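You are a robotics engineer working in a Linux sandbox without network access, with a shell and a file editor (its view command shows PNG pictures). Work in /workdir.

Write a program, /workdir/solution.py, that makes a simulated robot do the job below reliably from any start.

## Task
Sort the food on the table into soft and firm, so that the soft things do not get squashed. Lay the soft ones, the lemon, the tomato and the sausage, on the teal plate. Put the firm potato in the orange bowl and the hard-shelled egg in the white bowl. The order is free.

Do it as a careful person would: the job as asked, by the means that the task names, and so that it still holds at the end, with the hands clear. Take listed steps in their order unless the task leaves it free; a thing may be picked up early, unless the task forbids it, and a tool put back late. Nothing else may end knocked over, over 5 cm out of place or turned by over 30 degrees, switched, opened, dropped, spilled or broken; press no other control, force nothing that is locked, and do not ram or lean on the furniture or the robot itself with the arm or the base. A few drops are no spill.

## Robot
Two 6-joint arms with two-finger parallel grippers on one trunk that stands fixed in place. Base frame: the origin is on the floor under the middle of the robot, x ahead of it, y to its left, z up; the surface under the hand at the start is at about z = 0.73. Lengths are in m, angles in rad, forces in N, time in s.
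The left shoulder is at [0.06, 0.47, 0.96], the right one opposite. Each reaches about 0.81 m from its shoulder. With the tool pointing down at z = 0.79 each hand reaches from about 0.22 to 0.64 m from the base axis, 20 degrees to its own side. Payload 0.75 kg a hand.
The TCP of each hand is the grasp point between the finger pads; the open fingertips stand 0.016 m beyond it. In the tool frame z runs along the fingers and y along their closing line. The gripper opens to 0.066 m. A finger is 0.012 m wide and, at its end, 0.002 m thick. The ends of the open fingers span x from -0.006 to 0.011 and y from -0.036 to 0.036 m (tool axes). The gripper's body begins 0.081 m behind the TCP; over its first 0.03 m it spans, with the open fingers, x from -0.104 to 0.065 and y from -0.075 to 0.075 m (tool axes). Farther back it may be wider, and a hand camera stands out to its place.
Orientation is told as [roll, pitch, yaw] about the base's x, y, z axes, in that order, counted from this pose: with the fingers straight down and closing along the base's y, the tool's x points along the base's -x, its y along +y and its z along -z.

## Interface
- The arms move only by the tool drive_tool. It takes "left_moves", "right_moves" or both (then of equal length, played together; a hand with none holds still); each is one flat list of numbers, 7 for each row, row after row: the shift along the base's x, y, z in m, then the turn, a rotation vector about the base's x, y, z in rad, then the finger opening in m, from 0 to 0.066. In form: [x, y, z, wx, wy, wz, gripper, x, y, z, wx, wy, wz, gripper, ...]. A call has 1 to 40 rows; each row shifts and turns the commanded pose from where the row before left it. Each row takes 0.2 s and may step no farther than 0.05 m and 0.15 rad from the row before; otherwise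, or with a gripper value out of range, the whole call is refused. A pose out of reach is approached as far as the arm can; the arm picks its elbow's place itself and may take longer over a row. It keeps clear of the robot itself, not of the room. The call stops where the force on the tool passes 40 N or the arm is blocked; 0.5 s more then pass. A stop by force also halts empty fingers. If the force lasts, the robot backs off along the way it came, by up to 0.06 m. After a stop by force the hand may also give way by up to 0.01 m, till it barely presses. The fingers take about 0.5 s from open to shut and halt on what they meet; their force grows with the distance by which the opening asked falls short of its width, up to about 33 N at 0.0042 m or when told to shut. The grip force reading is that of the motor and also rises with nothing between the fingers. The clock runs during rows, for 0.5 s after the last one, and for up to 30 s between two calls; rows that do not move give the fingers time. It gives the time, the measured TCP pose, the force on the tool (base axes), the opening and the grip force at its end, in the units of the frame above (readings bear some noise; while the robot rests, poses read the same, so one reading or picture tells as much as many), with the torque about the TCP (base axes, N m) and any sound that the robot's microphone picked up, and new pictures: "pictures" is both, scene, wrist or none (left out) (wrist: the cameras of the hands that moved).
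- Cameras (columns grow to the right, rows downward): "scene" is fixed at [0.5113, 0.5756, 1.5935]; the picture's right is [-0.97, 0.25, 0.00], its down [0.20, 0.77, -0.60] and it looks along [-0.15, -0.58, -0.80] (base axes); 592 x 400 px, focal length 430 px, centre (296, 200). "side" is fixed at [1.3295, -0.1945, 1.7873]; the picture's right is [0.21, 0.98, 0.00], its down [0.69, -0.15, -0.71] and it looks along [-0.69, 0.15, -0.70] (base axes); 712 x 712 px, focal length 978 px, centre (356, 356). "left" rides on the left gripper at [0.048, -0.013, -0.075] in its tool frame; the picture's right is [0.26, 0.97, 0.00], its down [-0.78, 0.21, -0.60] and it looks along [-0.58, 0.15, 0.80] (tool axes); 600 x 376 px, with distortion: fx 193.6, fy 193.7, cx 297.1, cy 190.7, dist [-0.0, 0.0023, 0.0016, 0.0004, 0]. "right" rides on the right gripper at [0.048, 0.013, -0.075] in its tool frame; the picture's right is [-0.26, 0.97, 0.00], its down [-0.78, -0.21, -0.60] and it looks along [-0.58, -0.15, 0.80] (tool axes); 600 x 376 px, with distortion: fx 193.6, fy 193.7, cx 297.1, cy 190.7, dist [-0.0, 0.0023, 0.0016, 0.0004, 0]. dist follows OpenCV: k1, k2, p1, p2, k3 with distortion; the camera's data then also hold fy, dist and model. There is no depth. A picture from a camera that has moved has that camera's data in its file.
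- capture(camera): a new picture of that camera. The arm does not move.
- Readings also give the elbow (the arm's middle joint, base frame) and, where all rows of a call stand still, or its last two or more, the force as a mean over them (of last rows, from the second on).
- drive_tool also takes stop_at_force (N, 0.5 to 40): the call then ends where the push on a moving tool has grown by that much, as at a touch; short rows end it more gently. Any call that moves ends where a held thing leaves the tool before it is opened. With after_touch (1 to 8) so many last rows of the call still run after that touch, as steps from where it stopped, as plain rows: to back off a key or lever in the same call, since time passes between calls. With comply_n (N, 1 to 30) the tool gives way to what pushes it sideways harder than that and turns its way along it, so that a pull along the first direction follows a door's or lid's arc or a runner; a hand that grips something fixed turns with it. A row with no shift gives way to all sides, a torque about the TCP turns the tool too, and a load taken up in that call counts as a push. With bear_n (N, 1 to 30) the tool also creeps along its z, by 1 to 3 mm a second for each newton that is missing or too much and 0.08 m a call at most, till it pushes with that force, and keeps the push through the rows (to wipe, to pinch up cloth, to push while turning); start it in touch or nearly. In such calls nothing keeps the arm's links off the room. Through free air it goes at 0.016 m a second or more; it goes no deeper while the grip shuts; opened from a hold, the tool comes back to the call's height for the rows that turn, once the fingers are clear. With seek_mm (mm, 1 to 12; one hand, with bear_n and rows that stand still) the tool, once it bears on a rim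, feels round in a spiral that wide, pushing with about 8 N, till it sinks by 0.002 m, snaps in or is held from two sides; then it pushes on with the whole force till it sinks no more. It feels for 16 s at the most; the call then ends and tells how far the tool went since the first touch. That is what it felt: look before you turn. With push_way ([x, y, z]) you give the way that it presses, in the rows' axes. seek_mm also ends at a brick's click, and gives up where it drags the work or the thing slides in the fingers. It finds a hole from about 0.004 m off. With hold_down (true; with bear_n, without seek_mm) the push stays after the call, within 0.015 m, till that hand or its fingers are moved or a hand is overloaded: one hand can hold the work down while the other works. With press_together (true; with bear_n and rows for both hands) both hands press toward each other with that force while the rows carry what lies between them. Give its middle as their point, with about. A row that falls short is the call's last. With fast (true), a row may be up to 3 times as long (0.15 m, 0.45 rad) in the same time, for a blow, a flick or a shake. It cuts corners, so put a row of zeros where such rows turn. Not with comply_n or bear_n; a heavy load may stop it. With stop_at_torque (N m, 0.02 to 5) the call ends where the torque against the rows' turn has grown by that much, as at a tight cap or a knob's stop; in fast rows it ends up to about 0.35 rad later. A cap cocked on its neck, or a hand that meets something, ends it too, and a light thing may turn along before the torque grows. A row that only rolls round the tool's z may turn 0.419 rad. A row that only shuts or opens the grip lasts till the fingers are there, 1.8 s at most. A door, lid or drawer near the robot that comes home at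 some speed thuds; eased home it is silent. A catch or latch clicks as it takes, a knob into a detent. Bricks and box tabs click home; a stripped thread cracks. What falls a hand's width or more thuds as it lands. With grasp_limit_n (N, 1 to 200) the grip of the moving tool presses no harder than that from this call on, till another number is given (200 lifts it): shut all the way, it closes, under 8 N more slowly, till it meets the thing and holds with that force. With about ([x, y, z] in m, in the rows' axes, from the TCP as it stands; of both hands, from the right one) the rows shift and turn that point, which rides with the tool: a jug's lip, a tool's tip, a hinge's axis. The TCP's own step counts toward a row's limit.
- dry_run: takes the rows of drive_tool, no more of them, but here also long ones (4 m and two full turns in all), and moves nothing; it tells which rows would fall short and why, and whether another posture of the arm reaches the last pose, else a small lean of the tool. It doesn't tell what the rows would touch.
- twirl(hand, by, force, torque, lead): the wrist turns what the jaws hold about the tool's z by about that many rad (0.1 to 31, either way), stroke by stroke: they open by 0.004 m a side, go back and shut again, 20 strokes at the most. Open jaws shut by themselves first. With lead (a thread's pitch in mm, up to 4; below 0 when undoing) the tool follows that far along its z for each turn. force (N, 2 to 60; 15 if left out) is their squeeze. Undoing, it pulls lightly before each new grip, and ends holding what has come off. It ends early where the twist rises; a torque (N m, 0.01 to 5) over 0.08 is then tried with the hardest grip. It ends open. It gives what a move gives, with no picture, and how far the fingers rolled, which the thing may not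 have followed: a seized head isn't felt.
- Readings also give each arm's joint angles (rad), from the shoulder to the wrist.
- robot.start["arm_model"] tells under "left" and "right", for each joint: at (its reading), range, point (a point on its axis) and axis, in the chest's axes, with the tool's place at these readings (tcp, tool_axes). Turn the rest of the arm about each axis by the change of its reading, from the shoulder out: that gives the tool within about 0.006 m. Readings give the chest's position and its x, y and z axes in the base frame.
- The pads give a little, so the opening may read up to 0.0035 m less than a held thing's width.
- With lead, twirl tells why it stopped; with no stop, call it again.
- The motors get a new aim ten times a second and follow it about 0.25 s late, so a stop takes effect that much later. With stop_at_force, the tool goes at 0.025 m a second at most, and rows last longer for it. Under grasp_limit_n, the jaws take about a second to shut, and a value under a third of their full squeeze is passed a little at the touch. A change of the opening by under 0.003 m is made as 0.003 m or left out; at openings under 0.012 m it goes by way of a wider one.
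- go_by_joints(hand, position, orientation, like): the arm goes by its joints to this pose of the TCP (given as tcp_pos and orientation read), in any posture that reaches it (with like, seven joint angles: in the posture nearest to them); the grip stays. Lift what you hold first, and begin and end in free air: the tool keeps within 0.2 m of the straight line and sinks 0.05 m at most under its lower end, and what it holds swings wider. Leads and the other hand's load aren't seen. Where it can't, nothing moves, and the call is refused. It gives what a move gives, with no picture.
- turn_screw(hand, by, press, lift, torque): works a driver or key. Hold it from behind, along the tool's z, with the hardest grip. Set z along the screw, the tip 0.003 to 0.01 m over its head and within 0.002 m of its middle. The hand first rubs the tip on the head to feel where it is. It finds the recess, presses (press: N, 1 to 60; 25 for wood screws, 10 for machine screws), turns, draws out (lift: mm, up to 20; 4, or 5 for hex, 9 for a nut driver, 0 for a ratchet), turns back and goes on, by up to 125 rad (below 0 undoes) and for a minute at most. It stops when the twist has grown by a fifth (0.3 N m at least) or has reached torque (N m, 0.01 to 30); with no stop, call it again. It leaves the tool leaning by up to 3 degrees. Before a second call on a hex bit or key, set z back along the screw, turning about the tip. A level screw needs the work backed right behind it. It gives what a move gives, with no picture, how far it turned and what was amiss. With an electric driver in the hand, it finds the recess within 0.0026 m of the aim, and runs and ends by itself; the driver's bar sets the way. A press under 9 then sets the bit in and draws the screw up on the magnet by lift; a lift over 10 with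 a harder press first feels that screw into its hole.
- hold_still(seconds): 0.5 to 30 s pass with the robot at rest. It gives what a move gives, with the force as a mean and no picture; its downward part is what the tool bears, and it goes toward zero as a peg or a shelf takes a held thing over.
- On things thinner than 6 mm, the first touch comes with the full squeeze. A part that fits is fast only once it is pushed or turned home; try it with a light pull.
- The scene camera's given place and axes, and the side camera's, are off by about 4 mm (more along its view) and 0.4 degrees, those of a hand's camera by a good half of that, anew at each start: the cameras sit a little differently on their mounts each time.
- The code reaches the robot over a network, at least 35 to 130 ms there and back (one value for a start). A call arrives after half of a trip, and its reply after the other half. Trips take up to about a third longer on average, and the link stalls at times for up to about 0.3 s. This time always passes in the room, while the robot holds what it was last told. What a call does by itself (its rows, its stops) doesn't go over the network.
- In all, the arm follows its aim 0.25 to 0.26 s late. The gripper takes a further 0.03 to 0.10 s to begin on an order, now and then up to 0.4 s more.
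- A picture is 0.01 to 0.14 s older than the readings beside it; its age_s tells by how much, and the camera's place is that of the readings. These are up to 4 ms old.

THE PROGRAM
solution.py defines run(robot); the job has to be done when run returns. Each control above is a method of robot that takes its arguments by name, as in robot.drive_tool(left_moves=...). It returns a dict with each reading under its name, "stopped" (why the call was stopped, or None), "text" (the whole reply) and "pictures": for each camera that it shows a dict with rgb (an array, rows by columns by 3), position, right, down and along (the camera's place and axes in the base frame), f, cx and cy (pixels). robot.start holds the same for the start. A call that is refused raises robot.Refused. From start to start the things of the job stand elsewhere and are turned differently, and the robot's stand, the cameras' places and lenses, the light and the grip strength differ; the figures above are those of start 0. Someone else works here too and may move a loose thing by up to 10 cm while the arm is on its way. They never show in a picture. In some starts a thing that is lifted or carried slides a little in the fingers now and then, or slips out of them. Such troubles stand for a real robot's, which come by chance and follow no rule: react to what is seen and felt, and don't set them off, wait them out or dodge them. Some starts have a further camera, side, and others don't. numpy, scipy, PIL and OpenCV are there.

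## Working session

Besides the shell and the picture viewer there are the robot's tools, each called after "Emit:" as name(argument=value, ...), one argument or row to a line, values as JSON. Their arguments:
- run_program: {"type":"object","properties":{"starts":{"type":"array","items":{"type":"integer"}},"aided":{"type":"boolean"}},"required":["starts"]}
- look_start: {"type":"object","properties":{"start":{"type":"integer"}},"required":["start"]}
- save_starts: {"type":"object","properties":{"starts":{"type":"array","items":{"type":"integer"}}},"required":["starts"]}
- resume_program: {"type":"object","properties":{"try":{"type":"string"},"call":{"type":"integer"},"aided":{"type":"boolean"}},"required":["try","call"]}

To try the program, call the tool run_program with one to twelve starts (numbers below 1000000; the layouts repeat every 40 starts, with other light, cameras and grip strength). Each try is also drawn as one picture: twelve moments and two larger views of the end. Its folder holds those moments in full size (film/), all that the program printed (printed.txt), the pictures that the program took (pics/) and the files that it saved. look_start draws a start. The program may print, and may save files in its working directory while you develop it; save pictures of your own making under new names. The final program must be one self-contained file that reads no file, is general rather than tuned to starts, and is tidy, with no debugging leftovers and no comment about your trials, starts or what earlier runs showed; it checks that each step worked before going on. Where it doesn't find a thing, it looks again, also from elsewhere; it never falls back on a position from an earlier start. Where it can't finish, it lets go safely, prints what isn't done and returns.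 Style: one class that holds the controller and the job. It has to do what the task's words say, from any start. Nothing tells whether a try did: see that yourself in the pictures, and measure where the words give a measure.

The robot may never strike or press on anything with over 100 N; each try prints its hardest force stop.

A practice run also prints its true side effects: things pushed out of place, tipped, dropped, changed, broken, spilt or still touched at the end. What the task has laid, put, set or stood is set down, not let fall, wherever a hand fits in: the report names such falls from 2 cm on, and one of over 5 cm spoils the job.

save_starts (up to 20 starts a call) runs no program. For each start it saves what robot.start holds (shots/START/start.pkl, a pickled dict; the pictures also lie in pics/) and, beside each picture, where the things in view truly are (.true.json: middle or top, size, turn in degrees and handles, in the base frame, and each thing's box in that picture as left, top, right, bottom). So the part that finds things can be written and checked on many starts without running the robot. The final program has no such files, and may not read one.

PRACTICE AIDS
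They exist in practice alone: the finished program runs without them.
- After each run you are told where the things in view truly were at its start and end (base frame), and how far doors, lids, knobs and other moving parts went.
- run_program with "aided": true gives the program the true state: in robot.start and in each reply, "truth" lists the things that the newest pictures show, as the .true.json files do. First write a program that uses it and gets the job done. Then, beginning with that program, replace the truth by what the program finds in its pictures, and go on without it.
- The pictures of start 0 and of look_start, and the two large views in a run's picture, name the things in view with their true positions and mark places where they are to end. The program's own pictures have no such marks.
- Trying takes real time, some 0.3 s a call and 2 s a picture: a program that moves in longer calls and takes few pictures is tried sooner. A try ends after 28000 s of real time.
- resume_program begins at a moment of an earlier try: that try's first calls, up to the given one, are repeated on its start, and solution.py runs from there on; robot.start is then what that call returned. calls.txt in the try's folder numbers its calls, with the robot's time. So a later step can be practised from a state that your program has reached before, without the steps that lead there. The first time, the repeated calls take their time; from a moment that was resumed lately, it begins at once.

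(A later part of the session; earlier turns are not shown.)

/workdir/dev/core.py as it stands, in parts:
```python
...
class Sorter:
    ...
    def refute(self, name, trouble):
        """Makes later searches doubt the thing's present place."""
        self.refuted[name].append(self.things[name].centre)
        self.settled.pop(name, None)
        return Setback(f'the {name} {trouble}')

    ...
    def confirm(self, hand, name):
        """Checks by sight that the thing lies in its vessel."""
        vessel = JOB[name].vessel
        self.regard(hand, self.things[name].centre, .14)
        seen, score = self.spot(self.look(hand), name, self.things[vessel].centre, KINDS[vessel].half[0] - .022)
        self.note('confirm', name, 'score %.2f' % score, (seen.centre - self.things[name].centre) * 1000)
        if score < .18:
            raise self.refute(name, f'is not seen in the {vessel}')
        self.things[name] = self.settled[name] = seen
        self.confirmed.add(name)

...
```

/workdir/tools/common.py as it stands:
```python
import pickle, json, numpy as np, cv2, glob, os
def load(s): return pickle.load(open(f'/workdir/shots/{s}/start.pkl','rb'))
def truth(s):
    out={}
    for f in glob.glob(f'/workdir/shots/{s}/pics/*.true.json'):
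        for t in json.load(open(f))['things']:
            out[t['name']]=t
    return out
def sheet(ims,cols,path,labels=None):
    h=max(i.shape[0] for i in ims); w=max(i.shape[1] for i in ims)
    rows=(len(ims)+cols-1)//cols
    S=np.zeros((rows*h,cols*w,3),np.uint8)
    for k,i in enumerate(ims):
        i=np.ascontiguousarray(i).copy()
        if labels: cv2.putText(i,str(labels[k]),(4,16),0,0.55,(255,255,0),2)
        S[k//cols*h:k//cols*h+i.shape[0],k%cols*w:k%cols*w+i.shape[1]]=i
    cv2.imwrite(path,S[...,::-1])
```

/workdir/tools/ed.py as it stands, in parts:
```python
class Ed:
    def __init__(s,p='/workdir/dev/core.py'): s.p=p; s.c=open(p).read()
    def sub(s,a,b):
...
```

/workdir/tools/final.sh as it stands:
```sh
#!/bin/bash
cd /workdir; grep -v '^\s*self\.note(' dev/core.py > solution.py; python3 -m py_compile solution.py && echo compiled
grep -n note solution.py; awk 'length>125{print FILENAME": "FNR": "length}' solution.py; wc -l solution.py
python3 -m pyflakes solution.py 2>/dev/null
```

```bash
cd /workdir; sed -i 's/        if score < .18:\n            raise self.refute/X/' dev/core.py; python3 - <<'E'
p='/workdir/dev/core.py'; s=open(p).read()
a="""        if score < .18:
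            raise self.refute(name, f'is not seen in the {vessel}')"""
assert s.count(a)==1
open(p,'w').write(s.replace(a,a.replace('.18','.12')))
E
tools/final.sh; awk 'length>120{print FNR": "length}' solution.py; python3 - <<'E'
import ast
src=open('/workdir/solution.py').read(); t=ast.parse(src)
for f in ast.walk(t):
    if isinstance(f,ast.FunctionDef):
        st={n.id for n in ast.walk(f) if isinstance(n,ast.Name) and isinstance(n.ctx,ast.Store)}|{a.arg for a in f.args.args}
        ld={n.id for n in ast.walk(f) if isinstance(n,ast.Name) and isinstance(n.ctx,ast.Load)}
        if st-ld-{'_'}: print('unused in',f.name,st-ld-{'_'})
        if f.name not in('__init__','run') and src.count('.'+f.name)==0: print('never called',f.name)
for n in t.body:
    if isinstance(n,ast.Assign) and src.count(n.targets[0].id)<2: print('unused const',n.targets[0].id)
E
grep -nE "open\(|pickle|truth|import " solution.py; grep -n "#" solution.py | sed 's/.*#/#/' | cut -c1-110 | tail -22; sed -n '/def confirm/,$p' solution.py
```

```text
compiled
1080 solution.py
never called moved
never called residuals
2:from types import SimpleNamespace as Record
4:import cv2
5:import numpy as np
6:from scipy.optimize import least_squares
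7:from scipy.spatial import Delaunay, cKDTree
8:from scipy.spatial.transform import Rotation
# the stretch from which the hand begins to lean
# where each thing is thought to be
# as seen from close by, where they are to stay
# hardly seen by the fixed cameras
# seen in their vessels since they were last held
# hands and tools with which taking it went wrong
# places that are known to be on the table
# ------------------------------------------------------------------ geometry
# ------------------------------------------------------------------ arms
# beside the platform, the hand has to lean away from it
# a stretched arm takes its friction for a push
# ------------------------------------------------------------------ pictures
# ------------------------------------------------------------------ finding things
# Glare may hide it from the hand's camera; then a clear and steady sight from afar will do.
# ------------------------------------------------------------------ taking
# too thick at its middle to come free of the open fingers
# The tomato all but fills the gripper, so the tips take it just above its widest part.
# ------------------------------------------------------------------ setting down
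# its ends droop
# From here the hand's camera sees too little of the plate's rim to search for it.
# ------------------------------------------------------------------ the job
# as it was over the vessel
    def confirm(self, hand, name):
        """Checks by sight that the thing lies in its vessel."""
        vessel = JOB[name].vessel
        self.regard(hand, self.things[name].centre, .14)
        seen, score = self.spot(self.look(hand), name, self.things[vessel].centre, KINDS[vessel].half[0] - .022)
        if score < .12:
            raise self.refute(name, f'is not seen in the {vessel}')
        self.things[name] = self.settled[name] = seen
        self.confirmed.add(name)

    # ------------------------------------------------------------------ the job

    def placed(self, name):
        return self.lies_in(self.things[name], JOB[name].vessel)

    def pending(self):
        return [name for name in JOB if not (
            name in self.confirmed and self.things[name] is self.settled.get(name) and self.placed(name))]

    def serving(self, hand, vessel):
        return self.facing(hand, self.near_side(hand, vessel), 0, .04)

    def best_hand(self, name):
        """The hand that takes the thing most easily; one that also reaches its vessel comes first."""
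        def cost(hand):
            tool = self.serving(hand, JOB[name].vessel)
            taking = 0 if self.placed(name) else self.plan_grasp(hand, name).cost
            return taking + (5 if tool is None else 2 * self.tilt(tool))
        return min(HANDS, key=cost)

    def fetch(self, hand, name):
        """Finds the thing from close by and takes it, unless it turns out to lie in its vessel."""
        skew = self.skew[hand]
        try:
            self.hover(hand, name, lambda: self.plan_grasp(hand, name).tool, spare=JOB[name].vessel)
            self.settled.pop(name, None)
            self.confirmed.discard(name)
            held = None if self.placed(name) else self.take(hand, name)
        except Setback:
            self.failed[name].append((hand, self.pose(hand)[1]))
            raise
        self.skew[hand] = skew      # as it was over the vessel
        return held

    def transfer(self, name):
        """Brings one thing to its vessel, or to where the other hand can take it over."""
        vessel = JOB[name].vessel
        for doubtful in (vessel, name):
            if doubtful in self.unsure:
                self.seek(doubtful)
        if all(self.serving(hand, vessel) is None for hand in HANDS):
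            raise self.refute(vessel, 'is out of the reach of both hands')
        hand = self.best_hand(name)
        if not self.mount[hand].any():
            self.calibrate(hand)
        direct = self.serving(hand, vessel) is not None
        if direct:
            self.visit(hand, vessel)
        held = None if self.placed(name) else self.fetch(hand, name)
        if held:
            self.deliver(hand, held, vessel if direct else None)
        if self.placed(name):
            self.confirm(hand, name)

    def withdraw(self):
        """Lets go and brings both hands clear of the table."""
        for hand in HANDS:
            for _ in range(3):
                try:
                    if self.opening[hand] == 0:
                        self.let_go(hand, min(OPEN, self.width(hand) + .03))
                    self.park(hand)
                    if self.opening[hand] != OPEN:
                        self.set_fingers(hand, OPEN)
                    break
                except Setback as setback:
                    print(f'Withdrawing the {hand} hand: {setback}')

    def work(self):
        while True:
            self.withdraw()
            self.survey()
            names = [name for name in self.pending() if self.attempts[name] < ATTEMPTS]
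            if not names:
                break
            name = min(names, key=lambda name: (self.attempts[name] // 2,
                                                self.plan_grasp(self.best_hand(name), name).room < .003))
            self.attempts[name] += 1
            try:
                self.transfer(name)
            except Setback as setback:
                print(f'Starting anew with the {name}: {setback}')
        for name in self.pending():
            print(f'Not done: the {name} is not known to lie in the {JOB[name].vessel}.')


def run(robot):
    Sorter(robot).work()
```

Emit:
run_program(
  starts=[30,31,32,33,34,35,36,37,38,39],
  aided=false,
)

```text
start 30: the program ran to its end; ended at 377 s after 261 calls; force stops 0; side effects: none; picture: runs/041_start30/film.png
truly, at the start (base frame, m): lemon middle [0.351, 0.09, 0.758]; teal melamine plate middle [0.6, 0.15, 0.74], turned 180.0 degrees; tomato middle [0.323, -0.038, 0.756]; sausage middle [0.342, 0.195, 0.742]; potato middle [0.417, -0.144, 0.756], turned -167.0 degrees; orange melamine bowl middle [0.57, -0.05, 0.758], turned 180.0 degrees; egg middle [0.413, -0.205, 0.749], turned -80.0 degrees; white melamine bowl middle [0.645, -0.218, 0.758], turned -7.0 degrees; cream checker middle [0.48, -0.34, 0.746], turned -168.0 degrees; cream checker middle [0.44, -0.38, 0.746], turned -118.0 degrees; cream checker middle [0.52, -0.38, 0.746], turned -171.0 degrees; cream checker middle [0.44, -0.46, 0.746], turned -119.0 degrees; red checker middle [0.68, -0.38, 0.746], turned -135.0 degrees; red checker middle [0.64, -0.42, 0.746], turned -108.0 degrees; cream checker middle [0.48, -0.5, 0.746], turned -177.0 degrees; red checker middle [0.72, -0.34, 0.746],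 turned -107.0 degrees
truly, at the end (base frame, m): lemon middle [0.642, 0.179, 0.762]; teal melamine plate middle [0.6, 0.15, 0.74], turned 180.0 degrees; tomato middle [0.597, 0.102, 0.76]; sausage middle [0.557, 0.169, 0.746]; potato middle [0.576, -0.05, 0.762], turned -166.0 degrees; orange melamine bowl middle [0.57, -0.053, 0.758], turned -180.0 degrees; egg middle [0.662, -0.199, 0.753], turned -162.0 degrees; white melamine bowl middle [0.645, -0.218, 0.758], turned -7.0 degrees; cream checker middle [0.44, -0.38, 0.746], turned -118.0 degrees; cream checker middle [0.48, -0.34, 0.746], turned -168.0 degrees; cream checker middle [0.44, -0.46, 0.746], turned -119.0 degrees

start 31: the program ran to its end; ended at 409 s after 274 calls; force stops 0; side effects: none; picture: runs/041_start31/film.png
truly, at the start (base frame, m): lemon middle [0.37, 0.207, 0.758]; teal melamine plate middle [0.673, 0.274, 0.74], turned 90.0 degrees; tomato middle [0.402, 0.08, 0.756]; sausage middle [0.383, 0.338, 0.742]; potato middle [0.387, -0.061, 0.756], turned 2.0 degrees; orange melamine bowl middle [0.538, 0.03, 0.758], turned 180.0 degrees; egg middle [0.389, -0.208, 0.75], turned 39.0 degrees; white melamine bowl middle [0.543, -0.134, 0.758], turned -89.0 degrees; cream checker middle [0.448, -0.26, 0.746], turned -168.0 degrees; cream checker middle [0.408, -0.3, 0.746], turned -118.0 degrees; cream checker middle [0.488, -0.3, 0.746], turned -171.0 degrees; cream checker middle [0.408, -0.38, 0.746], turned -119.0 degrees
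truly, at the end (base frame, m): lemon middle [0.708, 0.323, 0.762]; teal melamine plate middle [0.672, 0.274, 0.74], turned 90.0 degrees; tomato middle [0.685, 0.224, 0.76]; sausage middle [0.619, 0.292, 0.747]; potato middle [0.541, 0.032, 0.76], turned 53.0 degrees; orange melamine bowl middle [0.537, 0.027, 0.758], turned -179.0 degrees; egg middle [0.548, -0.13, 0.753], turned 113.0 degrees; white melamine bowl middle [0.543, -0.134, 0.758], turned -89.0 degrees; cream checker middle [0.408, -0.3, 0.746], turned -118.0 degrees; cream checker middle [0.408, -0.38, 0.746], turned -119.0 degrees; cream checker middle [0.448, -0.26, 0.746], turned -168.0 degrees; cream checker middle [0.408, -0.46, 0.746], turned -100.0 degrees; cream checker middle [0.448, -0.42, 0.746], turned -177.0 degrees

start 32: the program ran to its end; ended at 373 s after 267 calls; force stops 0; side effects: none; picture: runs/041_start32/film.png
truly, at the start (base frame, m): lemon middle [0.318, 0.142, 0.758]; teal melamine plate middle [0.635, 0.22, 0.74], turned 159.0 degrees; tomato middle [0.314, 0.018, 0.756]; sausage middle [0.265, 0.267, 0.742]; potato middle [0.318, -0.109, 0.756], turned 121.0 degrees; orange melamine bowl middle [0.477, -0.02, 0.758], turned 180.0 degrees; egg middle [0.24, -0.199, 0.749], turned -77.0 degrees; white melamine bowl middle [0.477, -0.18, 0.758], turned 180.0 degrees; cream checker middle [0.387, -0.31, 0.746], turned -168.0 degrees; cream checker middle [0.427, -0.35, 0.746], turned -171.0 degrees; cream checker middle [0.347, -0.35, 0.746], turned -118.0 degrees; red checker middle [0.627, -0.31, 0.746], turned -107.0 degrees; red checker middle [0.587, -0.35, 0.746], turned -135.0 degrees; red checker middle [0.547, -0.39, 0.746],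 turned -108.0 degrees; cream checker middle [0.347, -0.43, 0.746], turned -119.0 degrees; red checker middle [0.507, -0.43, 0.746], turned -106.0 degrees
truly, at the end (base frame, m): lemon middle [0.673, 0.245, 0.762]; teal melamine plate middle [0.635, 0.22, 0.74], turned 159.0 degrees; tomato middle [0.631, 0.17, 0.76]; sausage middle [0.578, 0.232, 0.746]; potato middle [0.481, -0.018, 0.76], turned 57.0 degrees; orange melamine bowl middle [0.477, -0.02, 0.758], turned -180.0 degrees; egg middle [0.478, -0.181, 0.753], turned -64.0 degrees; white melamine bowl middle [0.477, -0.18, 0.758], turned 180.0 degrees; cream checker middle [0.347, -0.35, 0.746], turned -118.0 degrees; cream checker middle [0.387, -0.31, 0.746], turned -168.0 degrees; cream checker middle [0.347, -0.43, 0.746], turned -119.0 degrees; cream checker middle [0.427, -0.35, 0.746], turned -171.0 degrees; cream checker middle [0.387, -0.47, 0.746], turned -177.0 degrees; cream checker middle [0.347, -0.51, 0.746], turned -100.0 degrees

start 33: the program ran to its end; ended at 397 s after 270 calls; force stops 0; side effects: none; picture: runs/041_start33/film.png
truly, at the start (base frame, m): lemon middle [0.401, 0.127, 0.758]; teal melamine plate middle [0.6, 0.12, 0.74], turned 180.0 degrees; tomato middle [0.373, -0.022, 0.756]; sausage middle [0.319, 0.113, 0.742]; potato middle [0.334, -0.161, 0.756], turned 169.0 degrees; orange melamine bowl middle [0.579, -0.087, 0.758], turned -179.0 degrees; egg middle [0.411, -0.294, 0.75], turned 19.0 degrees; white melamine bowl middle [0.536, -0.244, 0.758], turned -86.0 degrees; cream checker middle [0.48, -0.37, 0.746], turned -168.0 degrees; cream checker middle [0.44, -0.41, 0.746], turned -118.0 degrees
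truly, at the end (base frame, m): lemon middle [0.633, 0.154, 0.762]; teal melamine plate middle [0.597, 0.122, 0.74], turned 180.0 degrees; tomato middle [0.591, 0.076, 0.76]; sausage middle [0.551, 0.151, 0.746]; potato middle [0.583, -0.082, 0.761], turned -90.0 degrees; orange melamine bowl middle [0.579, -0.087, 0.758], turned -179.0 degrees; egg middle [0.531, -0.239, 0.756], turned -41.0 degrees; white melamine bowl middle [0.536, -0.244, 0.758], turned -86.0 degrees; cream checker middle [0.44, -0.41, 0.746], turned -118.0 degrees
Starting anew with the egg: the egg is seen at a new place each time

start 34: the program ran to its end; ended at 368 s after 251 calls; force stops 0; side effects: none; picture: runs/041_start34/film.png
truly, at the start (base frame, m): lemon middle [0.291, 0.207, 0.758]; teal melamine plate middle [0.5, 0.265, 0.74], turned 180.0 degrees; tomato middle [0.302, 0.128, 0.756]; sausage middle [0.246, 0.278, 0.742]; potato middle [0.321, -0.006, 0.756], turned 82.0 degrees; orange melamine bowl middle [0.467, 0.061, 0.758], turned -93.0 degrees; egg middle [0.32, -0.074, 0.749], turned -74.0 degrees; white melamine bowl middle [0.47, -0.095, 0.758], turned 180.0 degrees; cream checker middle [0.38, -0.225, 0.746], turned -168.0 degrees; cream checker middle [0.34, -0.265, 0.746], turned -118.0 degrees; cream checker middle [0.42, -0.265, 0.746], turned -171.0 degrees; cream checker middle [0.34, -0.345, 0.746], turned -119.0 degrees; cream checker middle [0.38, -0.385, 0.746], turned -177.0 degrees; red checker middle [0.58, -0.265, 0.746], turned -135.0 degrees; red checker middle [0.54, -0.305, 0.746], turned -108.0 degrees; red checker middle [0.62, -0.225, 0.746], turned -107.0 degrees
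truly, at the end (base frame, m): lemon middle [0.532, 0.299, 0.762]; teal melamine plate middle [0.5, 0.265, 0.74], turned 180.0 degrees; tomato middle [0.488, 0.225, 0.76]; sausage middle [0.457, 0.289, 0.746]; potato middle [0.469, 0.06, 0.76], turned 142.0 degrees; orange melamine bowl middle [0.467, 0.061, 0.758], turned -93.0 degrees; egg middle [0.469, -0.097, 0.753], turned -112.0 degrees; white melamine bowl middle [0.47, -0.095, 0.758], turned 180.0 degrees; cream checker middle [0.34, -0.345, 0.746], turned -119.0 degrees; cream checker middle [0.34, -0.265, 0.746], turned -118.0 degrees; cream checker middle [0.34, -0.425, 0.746], turned -100.0 degrees; cream checker middle [0.38, -0.385, 0.746], turned -177.0 degrees; cream checker middle [0.38, -0.225, 0.746], turned -168.0 degrees; cream checker middle [0.42, -0.265, 0.746], turned -171.0 degrees; cream checker middle [0.38, -0.465, 0.746], turned -159.0 degrees; cream checker middle [0.34, -0.505, 0.746], turned -127.0 degrees

start 35: the program ran to its end; ended at 378 s after 270 calls; force stops 0; side effects: none; picture: runs/041_start35/film.png
truly, at the start (base frame, m): lemon middle [0.483, 0.202, 0.758]; teal melamine plate middle [0.723, 0.254, 0.74], turned 81.0 degrees; tomato middle [0.48, 0.098, 0.756]; sausage middle [0.372, 0.288, 0.742]; potato middle [0.32, -0.091, 0.756], turned 118.0 degrees; orange melamine bowl middle [0.599, 0.03, 0.758], turned 180.0 degrees; egg middle [0.417, -0.119, 0.749], turned 51.0 degrees; white melamine bowl middle [0.625, -0.123, 0.758], turned 177.0 degrees; cream checker middle [0.509, -0.26, 0.746], turned -168.0 degrees; cream checker middle [0.469, -0.3, 0.746], turned -118.0 degrees; cream checker middle [0.549, -0.3, 0.746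], turned -171.0 degrees; cream checker middle [0.469, -0.38, 0.746], turned -119.0 degrees
truly, at the end (base frame, m): lemon middle [0.762, 0.301, 0.762]; teal melamine plate middle [0.723, 0.254, 0.74], turned 81.0 degrees; tomato middle [0.731, 0.203, 0.76]; sausage middle [0.675, 0.275, 0.746]; potato middle [0.603, 0.029, 0.761], turned 133.0 degrees; orange melamine bowl middle [0.595, 0.03, 0.758], turned -179.0 degrees; egg middle [0.629, -0.118, 0.753], turned 90.0 degrees; white melamine bowl middle [0.621, -0.122, 0.758], turned 175.0 degrees; cream checker middle [0.469, -0.3, 0.746], turned -118.0 degrees; cream checker middle [0.469, -0.38, 0.746], turned -119.0 degrees

start 36: the program ran to its end; ended at 392 s after 260 calls; force stops 0; side effects: none; picture: runs/041_start36/film.png
truly, at the start (base frame, m): lemon middle [0.354, 0.115, 0.758]; teal melamine plate middle [0.638, 0.208, 0.74], turned -88.0 degrees; tomato middle [0.292, -0.01, 0.756]; sausage middle [0.435, 0.232, 0.742]; potato middle [0.319, -0.221, 0.756], turned -49.0 degrees; orange melamine bowl middle [0.601, -0.033, 0.758], turned -117.0 degrees; egg middle [0.464, -0.292, 0.75], turned -152.0 degrees; white melamine bowl middle [0.555, -0.241, 0.758], turned 82.0 degrees; cream checker middle [0.489, -0.36, 0.746], turned -168.0 degrees; cream checker middle [0.449, -0.4, 0.746], turned -118.0 degrees
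truly, at the end (base frame, m): lemon middle [0.687, 0.237, 0.762]; teal melamine plate middle [0.638, 0.208, 0.74], turned -88.0 degrees; tomato middle [0.649, 0.157, 0.76]; sausage middle [0.585, 0.228, 0.746]; potato middle [0.613, -0.025, 0.761], turned -114.0 degrees; orange melamine bowl middle [0.605, -0.029, 0.758], turned -117.0 degrees; egg middle [0.556, -0.241, 0.754], turned -143.0 degrees; white melamine bowl middle [0.555, -0.241, 0.758], turned 82.0 degrees; cream checker middle [0.449, -0.4, 0.746], turned -118.0 degrees

start 37: the program ran to its end; ended at 390 s after 275 calls; force stops 0; side effects: none; picture: runs/041_start37/film.png
truly, at the start (base frame, m): lemon middle [0.429, 0.149, 0.758]; teal melamine plate middle [0.61, 0.18, 0.74], turned -2.0 degrees; tomato middle [0.289, 0.006, 0.756]; sausage middle [0.298, 0.217, 0.742]; potato middle [0.399, -0.068, 0.756], turned -93.0 degrees; orange melamine bowl middle [0.536, -0.025, 0.758], turned -95.0 degrees; egg middle [0.268, -0.077, 0.749], turned -105.0 degrees; white melamine bowl middle [0.619, -0.19, 0.758], turned -175.0 degrees; cream checker middle [0.43, -0.306, 0.746], turned -168.0 degrees; cream checker middle [0.39, -0.346, 0.746], turned -118.0 degrees; cream checker middle [0.47, -0.346, 0.746], turned -171.0 degrees
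truly, at the end (base frame, m): lemon middle [0.647, 0.21, 0.762]; teal melamine plate middle [0.61, 0.18, 0.74], turned -2.0 degrees; tomato middle [0.6, 0.13, 0.76]; sausage middle [0.566, 0.201, 0.746]; potato middle [0.538, -0.025, 0.762], turned 179.0 degrees; orange melamine bowl middle [0.531, -0.033, 0.758], turned -92.0 degrees; egg middle [0.623, -0.185, 0.753], turned 163.0 degrees; white melamine bowl middle [0.619, -0.19, 0.758], turned -175.0 degrees; cream checker middle [0.39, -0.346, 0.746], turned -118.0 degrees; cream checker middle [0.39, -0.426, 0.746], turned -119.0 degrees; cream checker middle [0.43, -0.306, 0.746], turned -168.0 degrees; cream checker middle [0.47, -0.346, 0.746], turned -171.0 degrees; cream checker middle [0.39, -0.506, 0.746], turned -100.0 degrees; cream checker middle [0.43, -0.466, 0.746], turned -177.0 degrees

start 38: the program ran to its end; ended at 397 s after 278 calls; force stops 0; side effects: none; picture: runs/041_start38/film.png
truly, at the start (base frame, m): lemon middle [0.324, 0.114, 0.758]; teal melamine plate middle [0.661, 0.201, 0.74], turned 179.0 degrees; tomato middle [0.294, 0.002, 0.756]; sausage middle [0.359, 0.254, 0.742]; potato middle [0.331, -0.102, 0.756], turned 163.0 degrees; orange melamine bowl middle [0.47, -0.079, 0.758], turned -4.0 degrees; egg middle [0.307, -0.228, 0.749], turned 2.0 degrees; white melamine bowl middle [0.639, -0.191, 0.758], turned 0.0 degrees; cream checker middle [0.43, -0.323, 0.746], turned -168.0 degrees; cream checker middle [0.39, -0.363, 0.746], turned -118.0 degrees; cream checker middle [0.47, -0.363, 0.746], turned -171.0 degrees; cream checker middle [0.39, -0.443, 0.746], turned -119.0 degrees
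truly, at the end (base frame, m): lemon middle [0.705, 0.237, 0.762]; teal melamine plate middle [0.661, 0.201, 0.74], turned 179.0 degrees; tomato middle [0.68, 0.152, 0.76]; sausage middle [0.609, 0.224, 0.746]; potato middle [0.473, -0.077, 0.76], turned -132.0 degrees; orange melamine bowl middle [0.47, -0.079, 0.758], turned -4.0 degrees; egg middle [0.646, -0.188, 0.753], turned -56.0 degrees; white melamine bowl middle [0.639, -0.191, 0.758], turned 0.0 degrees; cream checker middle [0.39, -0.363, 0.746], turned -118.0 degrees; cream checker middle [0.43, -0.323, 0.746], turned -168.0 degrees; cream checker middle [0.39, -0.443, 0.746], turned -119.0 degrees; cream checker middle [0.47, -0.363, 0.746], turned -171.0 degrees

start 39: the program ran to its end; ended at 389 s after 270 calls; force stops 0; side effects: none; picture: runs/041_start39/film.png
truly, at the start (base frame, m): lemon middle [0.305, 0.049, 0.758]; teal melamine plate middle [0.65, 0.151, 0.74], turned -89.0 degrees; tomato middle [0.412, 0.095, 0.756]; sausage middle [0.383, 0.219, 0.742]; potato middle [0.41, -0.127, 0.756], turned -1.0 degrees; orange melamine bowl middle [0.591, -0.076, 0.758], turned -6.0 degrees; egg middle [0.251, -0.187, 0.749], turned -16.0 degrees; white melamine bowl middle [0.563, -0.23, 0.758], turned 180.0 degrees; cream checker middle [0.473, -0.36, 0.746], turned -168.0 degrees; cream checker middle [0.433, -0.4, 0.746], turned -118.0 degrees; cream checker middle [0.513, -0.4, 0.746], turned -171.0 degrees
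truly, at the end (base frame, m): lemon middle [0.689, 0.188, 0.762]; teal melamine plate middle [0.65, 0.151, 0.74], turned -88.0 degrees; tomato middle [0.651, 0.094, 0.76]; sausage middle [0.606, 0.172, 0.746]; potato middle [0.597, -0.076, 0.761], turned 45.0 degrees; orange melamine bowl middle [0.59, -0.079, 0.758], turned -5.0 degrees; egg middle [0.559, -0.232, 0.753], turned -50.0 degrees; white melamine bowl middle [0.563, -0.23, 0.758], turned 180.0 degrees; cream checker middle [0.433, -0.4, 0.746], turned -118.0 degrees; cream checker middle [0.473, -0.36, 0.746], turned -168.0 degrees
```

```bash
cd /workdir; ls runs/041_start33 runs/041_start33/film | head -30 | tr '\n' ' '; echo; cat runs/041_*/printed.txt; python3 - <<'E'
import sys; sys.path.insert(0,'tools')
from common import *
ims=[];lab=[]
for s in range(30,40):
    f=cv2.imread(f'runs/041_start{s}/film.png')[...,::-1]
    fs=sorted(glob.glob(f'runs/041_start{s}/film/*'))
    im=cv2.imread(fs[-1])[...,::-1] if fs else f[400:600,960:1280]
    ims.append(cv2.resize(im,(400,270),interpolation=cv2.INTER_AREA)); lab.append(s)
print(fs[-3:])
sheet(ims,4,'view/a.png',lab)
# end places as told after the run: plate, lemon, tomato, sausage, orange bowl, potato, white bowl, egg
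E={30:[(600,150),(642,179),(597,102),(557,169),(570,-53),(576,-50),(645,-218),(662,-199)],
31:[(672,274),(708,323),(685,224),(619,292),(537,27),(541,32),(543,-134),(548,-130)],
32:[(635,220),(673,245),(631,170),(578,232),(477,-20),(481,-18),(477,-180),(478,-181)],
33:[(597,122),(633,154),(591,76),(551,151),(579,-87),(583,-82),(536,-244),(531,-239)],
34:[(500,265),(532,299),(488,225),(457,289),(467,61),(469,60),(470,-95),(469,-97)],
35:[(723,254),(762,301),(731,203),(675,275),(595,30),(603,29),(621,-122),(629,-118)],
36:[(638,208),(687,237),(649,157),(585,228),(605,-29),(613,-25),(555,-241),(556,-241)],
37:[(610,180),(647,210),(600,130),(566,201),(531,-33),(538,-25),(619,-190),(623,-185)],
38:[(661,201),(705,237),(680,152),(609,224),(470,-79),(473,-77),(639,-191),(646,-188)],
39:[(650,151),(689,188),(651,94),(606,172),(590,-79),(597,-76),(563,-230),(559,-232)]}
a=np.array(list(E.values()),float)
print('max mm from vessel middle: plate (r 111)',np.linalg.norm(a[:,1:4]-a[:,:1],axis=-1).max().round(),' potato (r 67)',np.linalg.norm(a[:,5]-a[:,4],axis=-1).max().round(),' egg (r 67)',np.linalg.norm(a[:,7]-a[:,6],axis=-1).max().round())
E
```

```text
runs/041_start33: calls.txt film film.png pics printed.txt solution.py  runs/041_start33/film: 00_0s.png 01_19s.png 02_44s.png 03_77s.png 04_99s.png 05_117s.png 06_145s.png 07_181s.png 08_217s.png 09_292s.png 10_344s.png 11_397s.png 
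Starting anew with the egg: the egg is seen at a new place each time
['runs/041_start39/film/09_273s.png', 'runs/041_start39/film/10_335s.png', 'runs/041_start39/film/11_389s.png']
max mm from vessel middle: plate (r 111) 61.0  potato (r 67) 11.0  egg (r 67) 25.0
```

View /workdir/view/a.png

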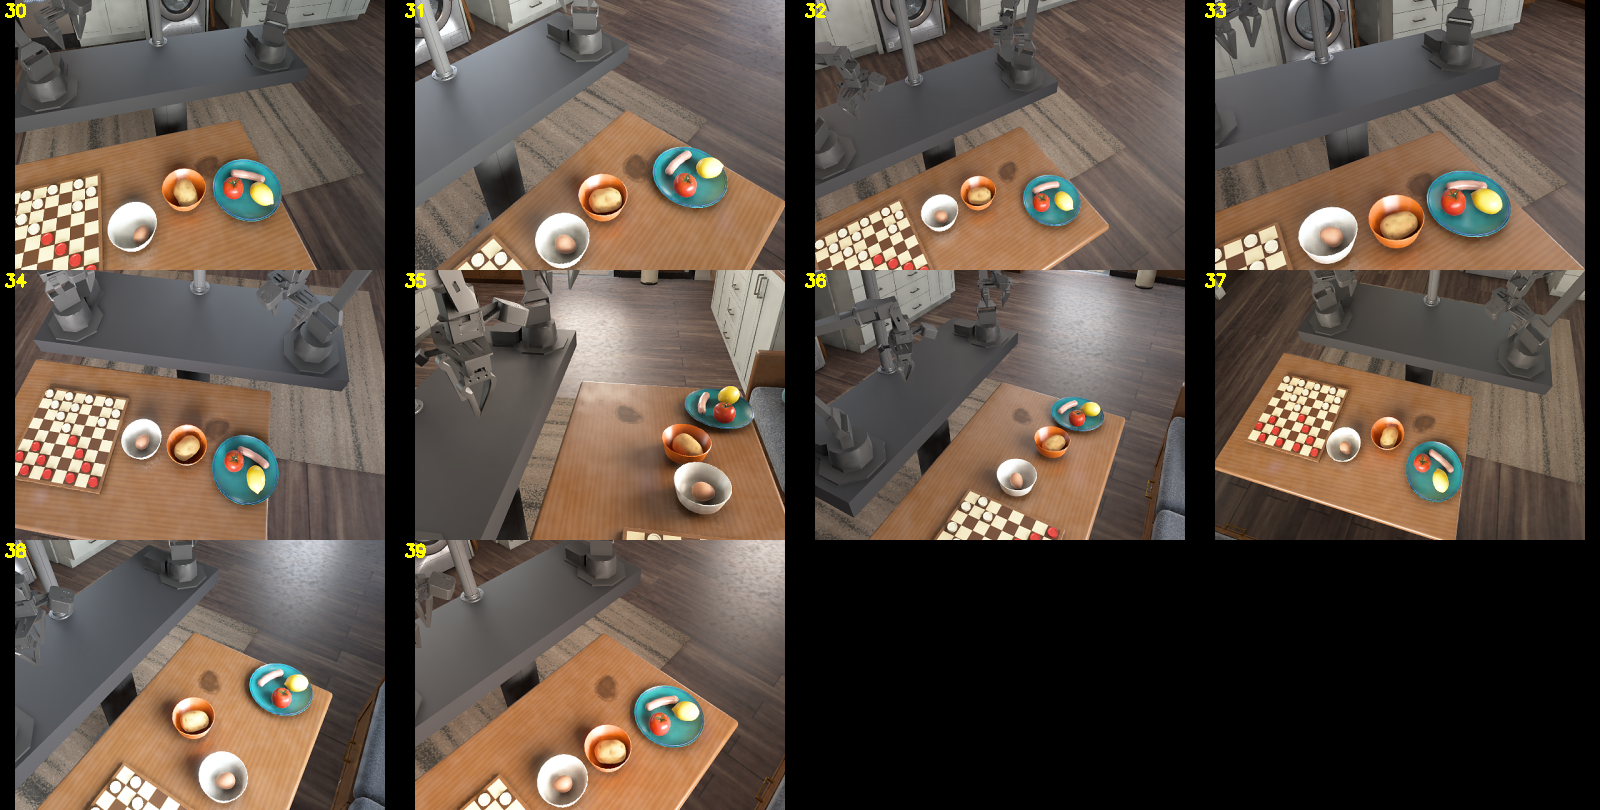

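```bash
cd /workdir; cmp solution.py runs/041_start39/solution.py && echo identical; grep -c "^class " solution.py; grep -nE "note|Forced|Dev|BLIND|pickle" solution.py
```

```text
identical
2
```

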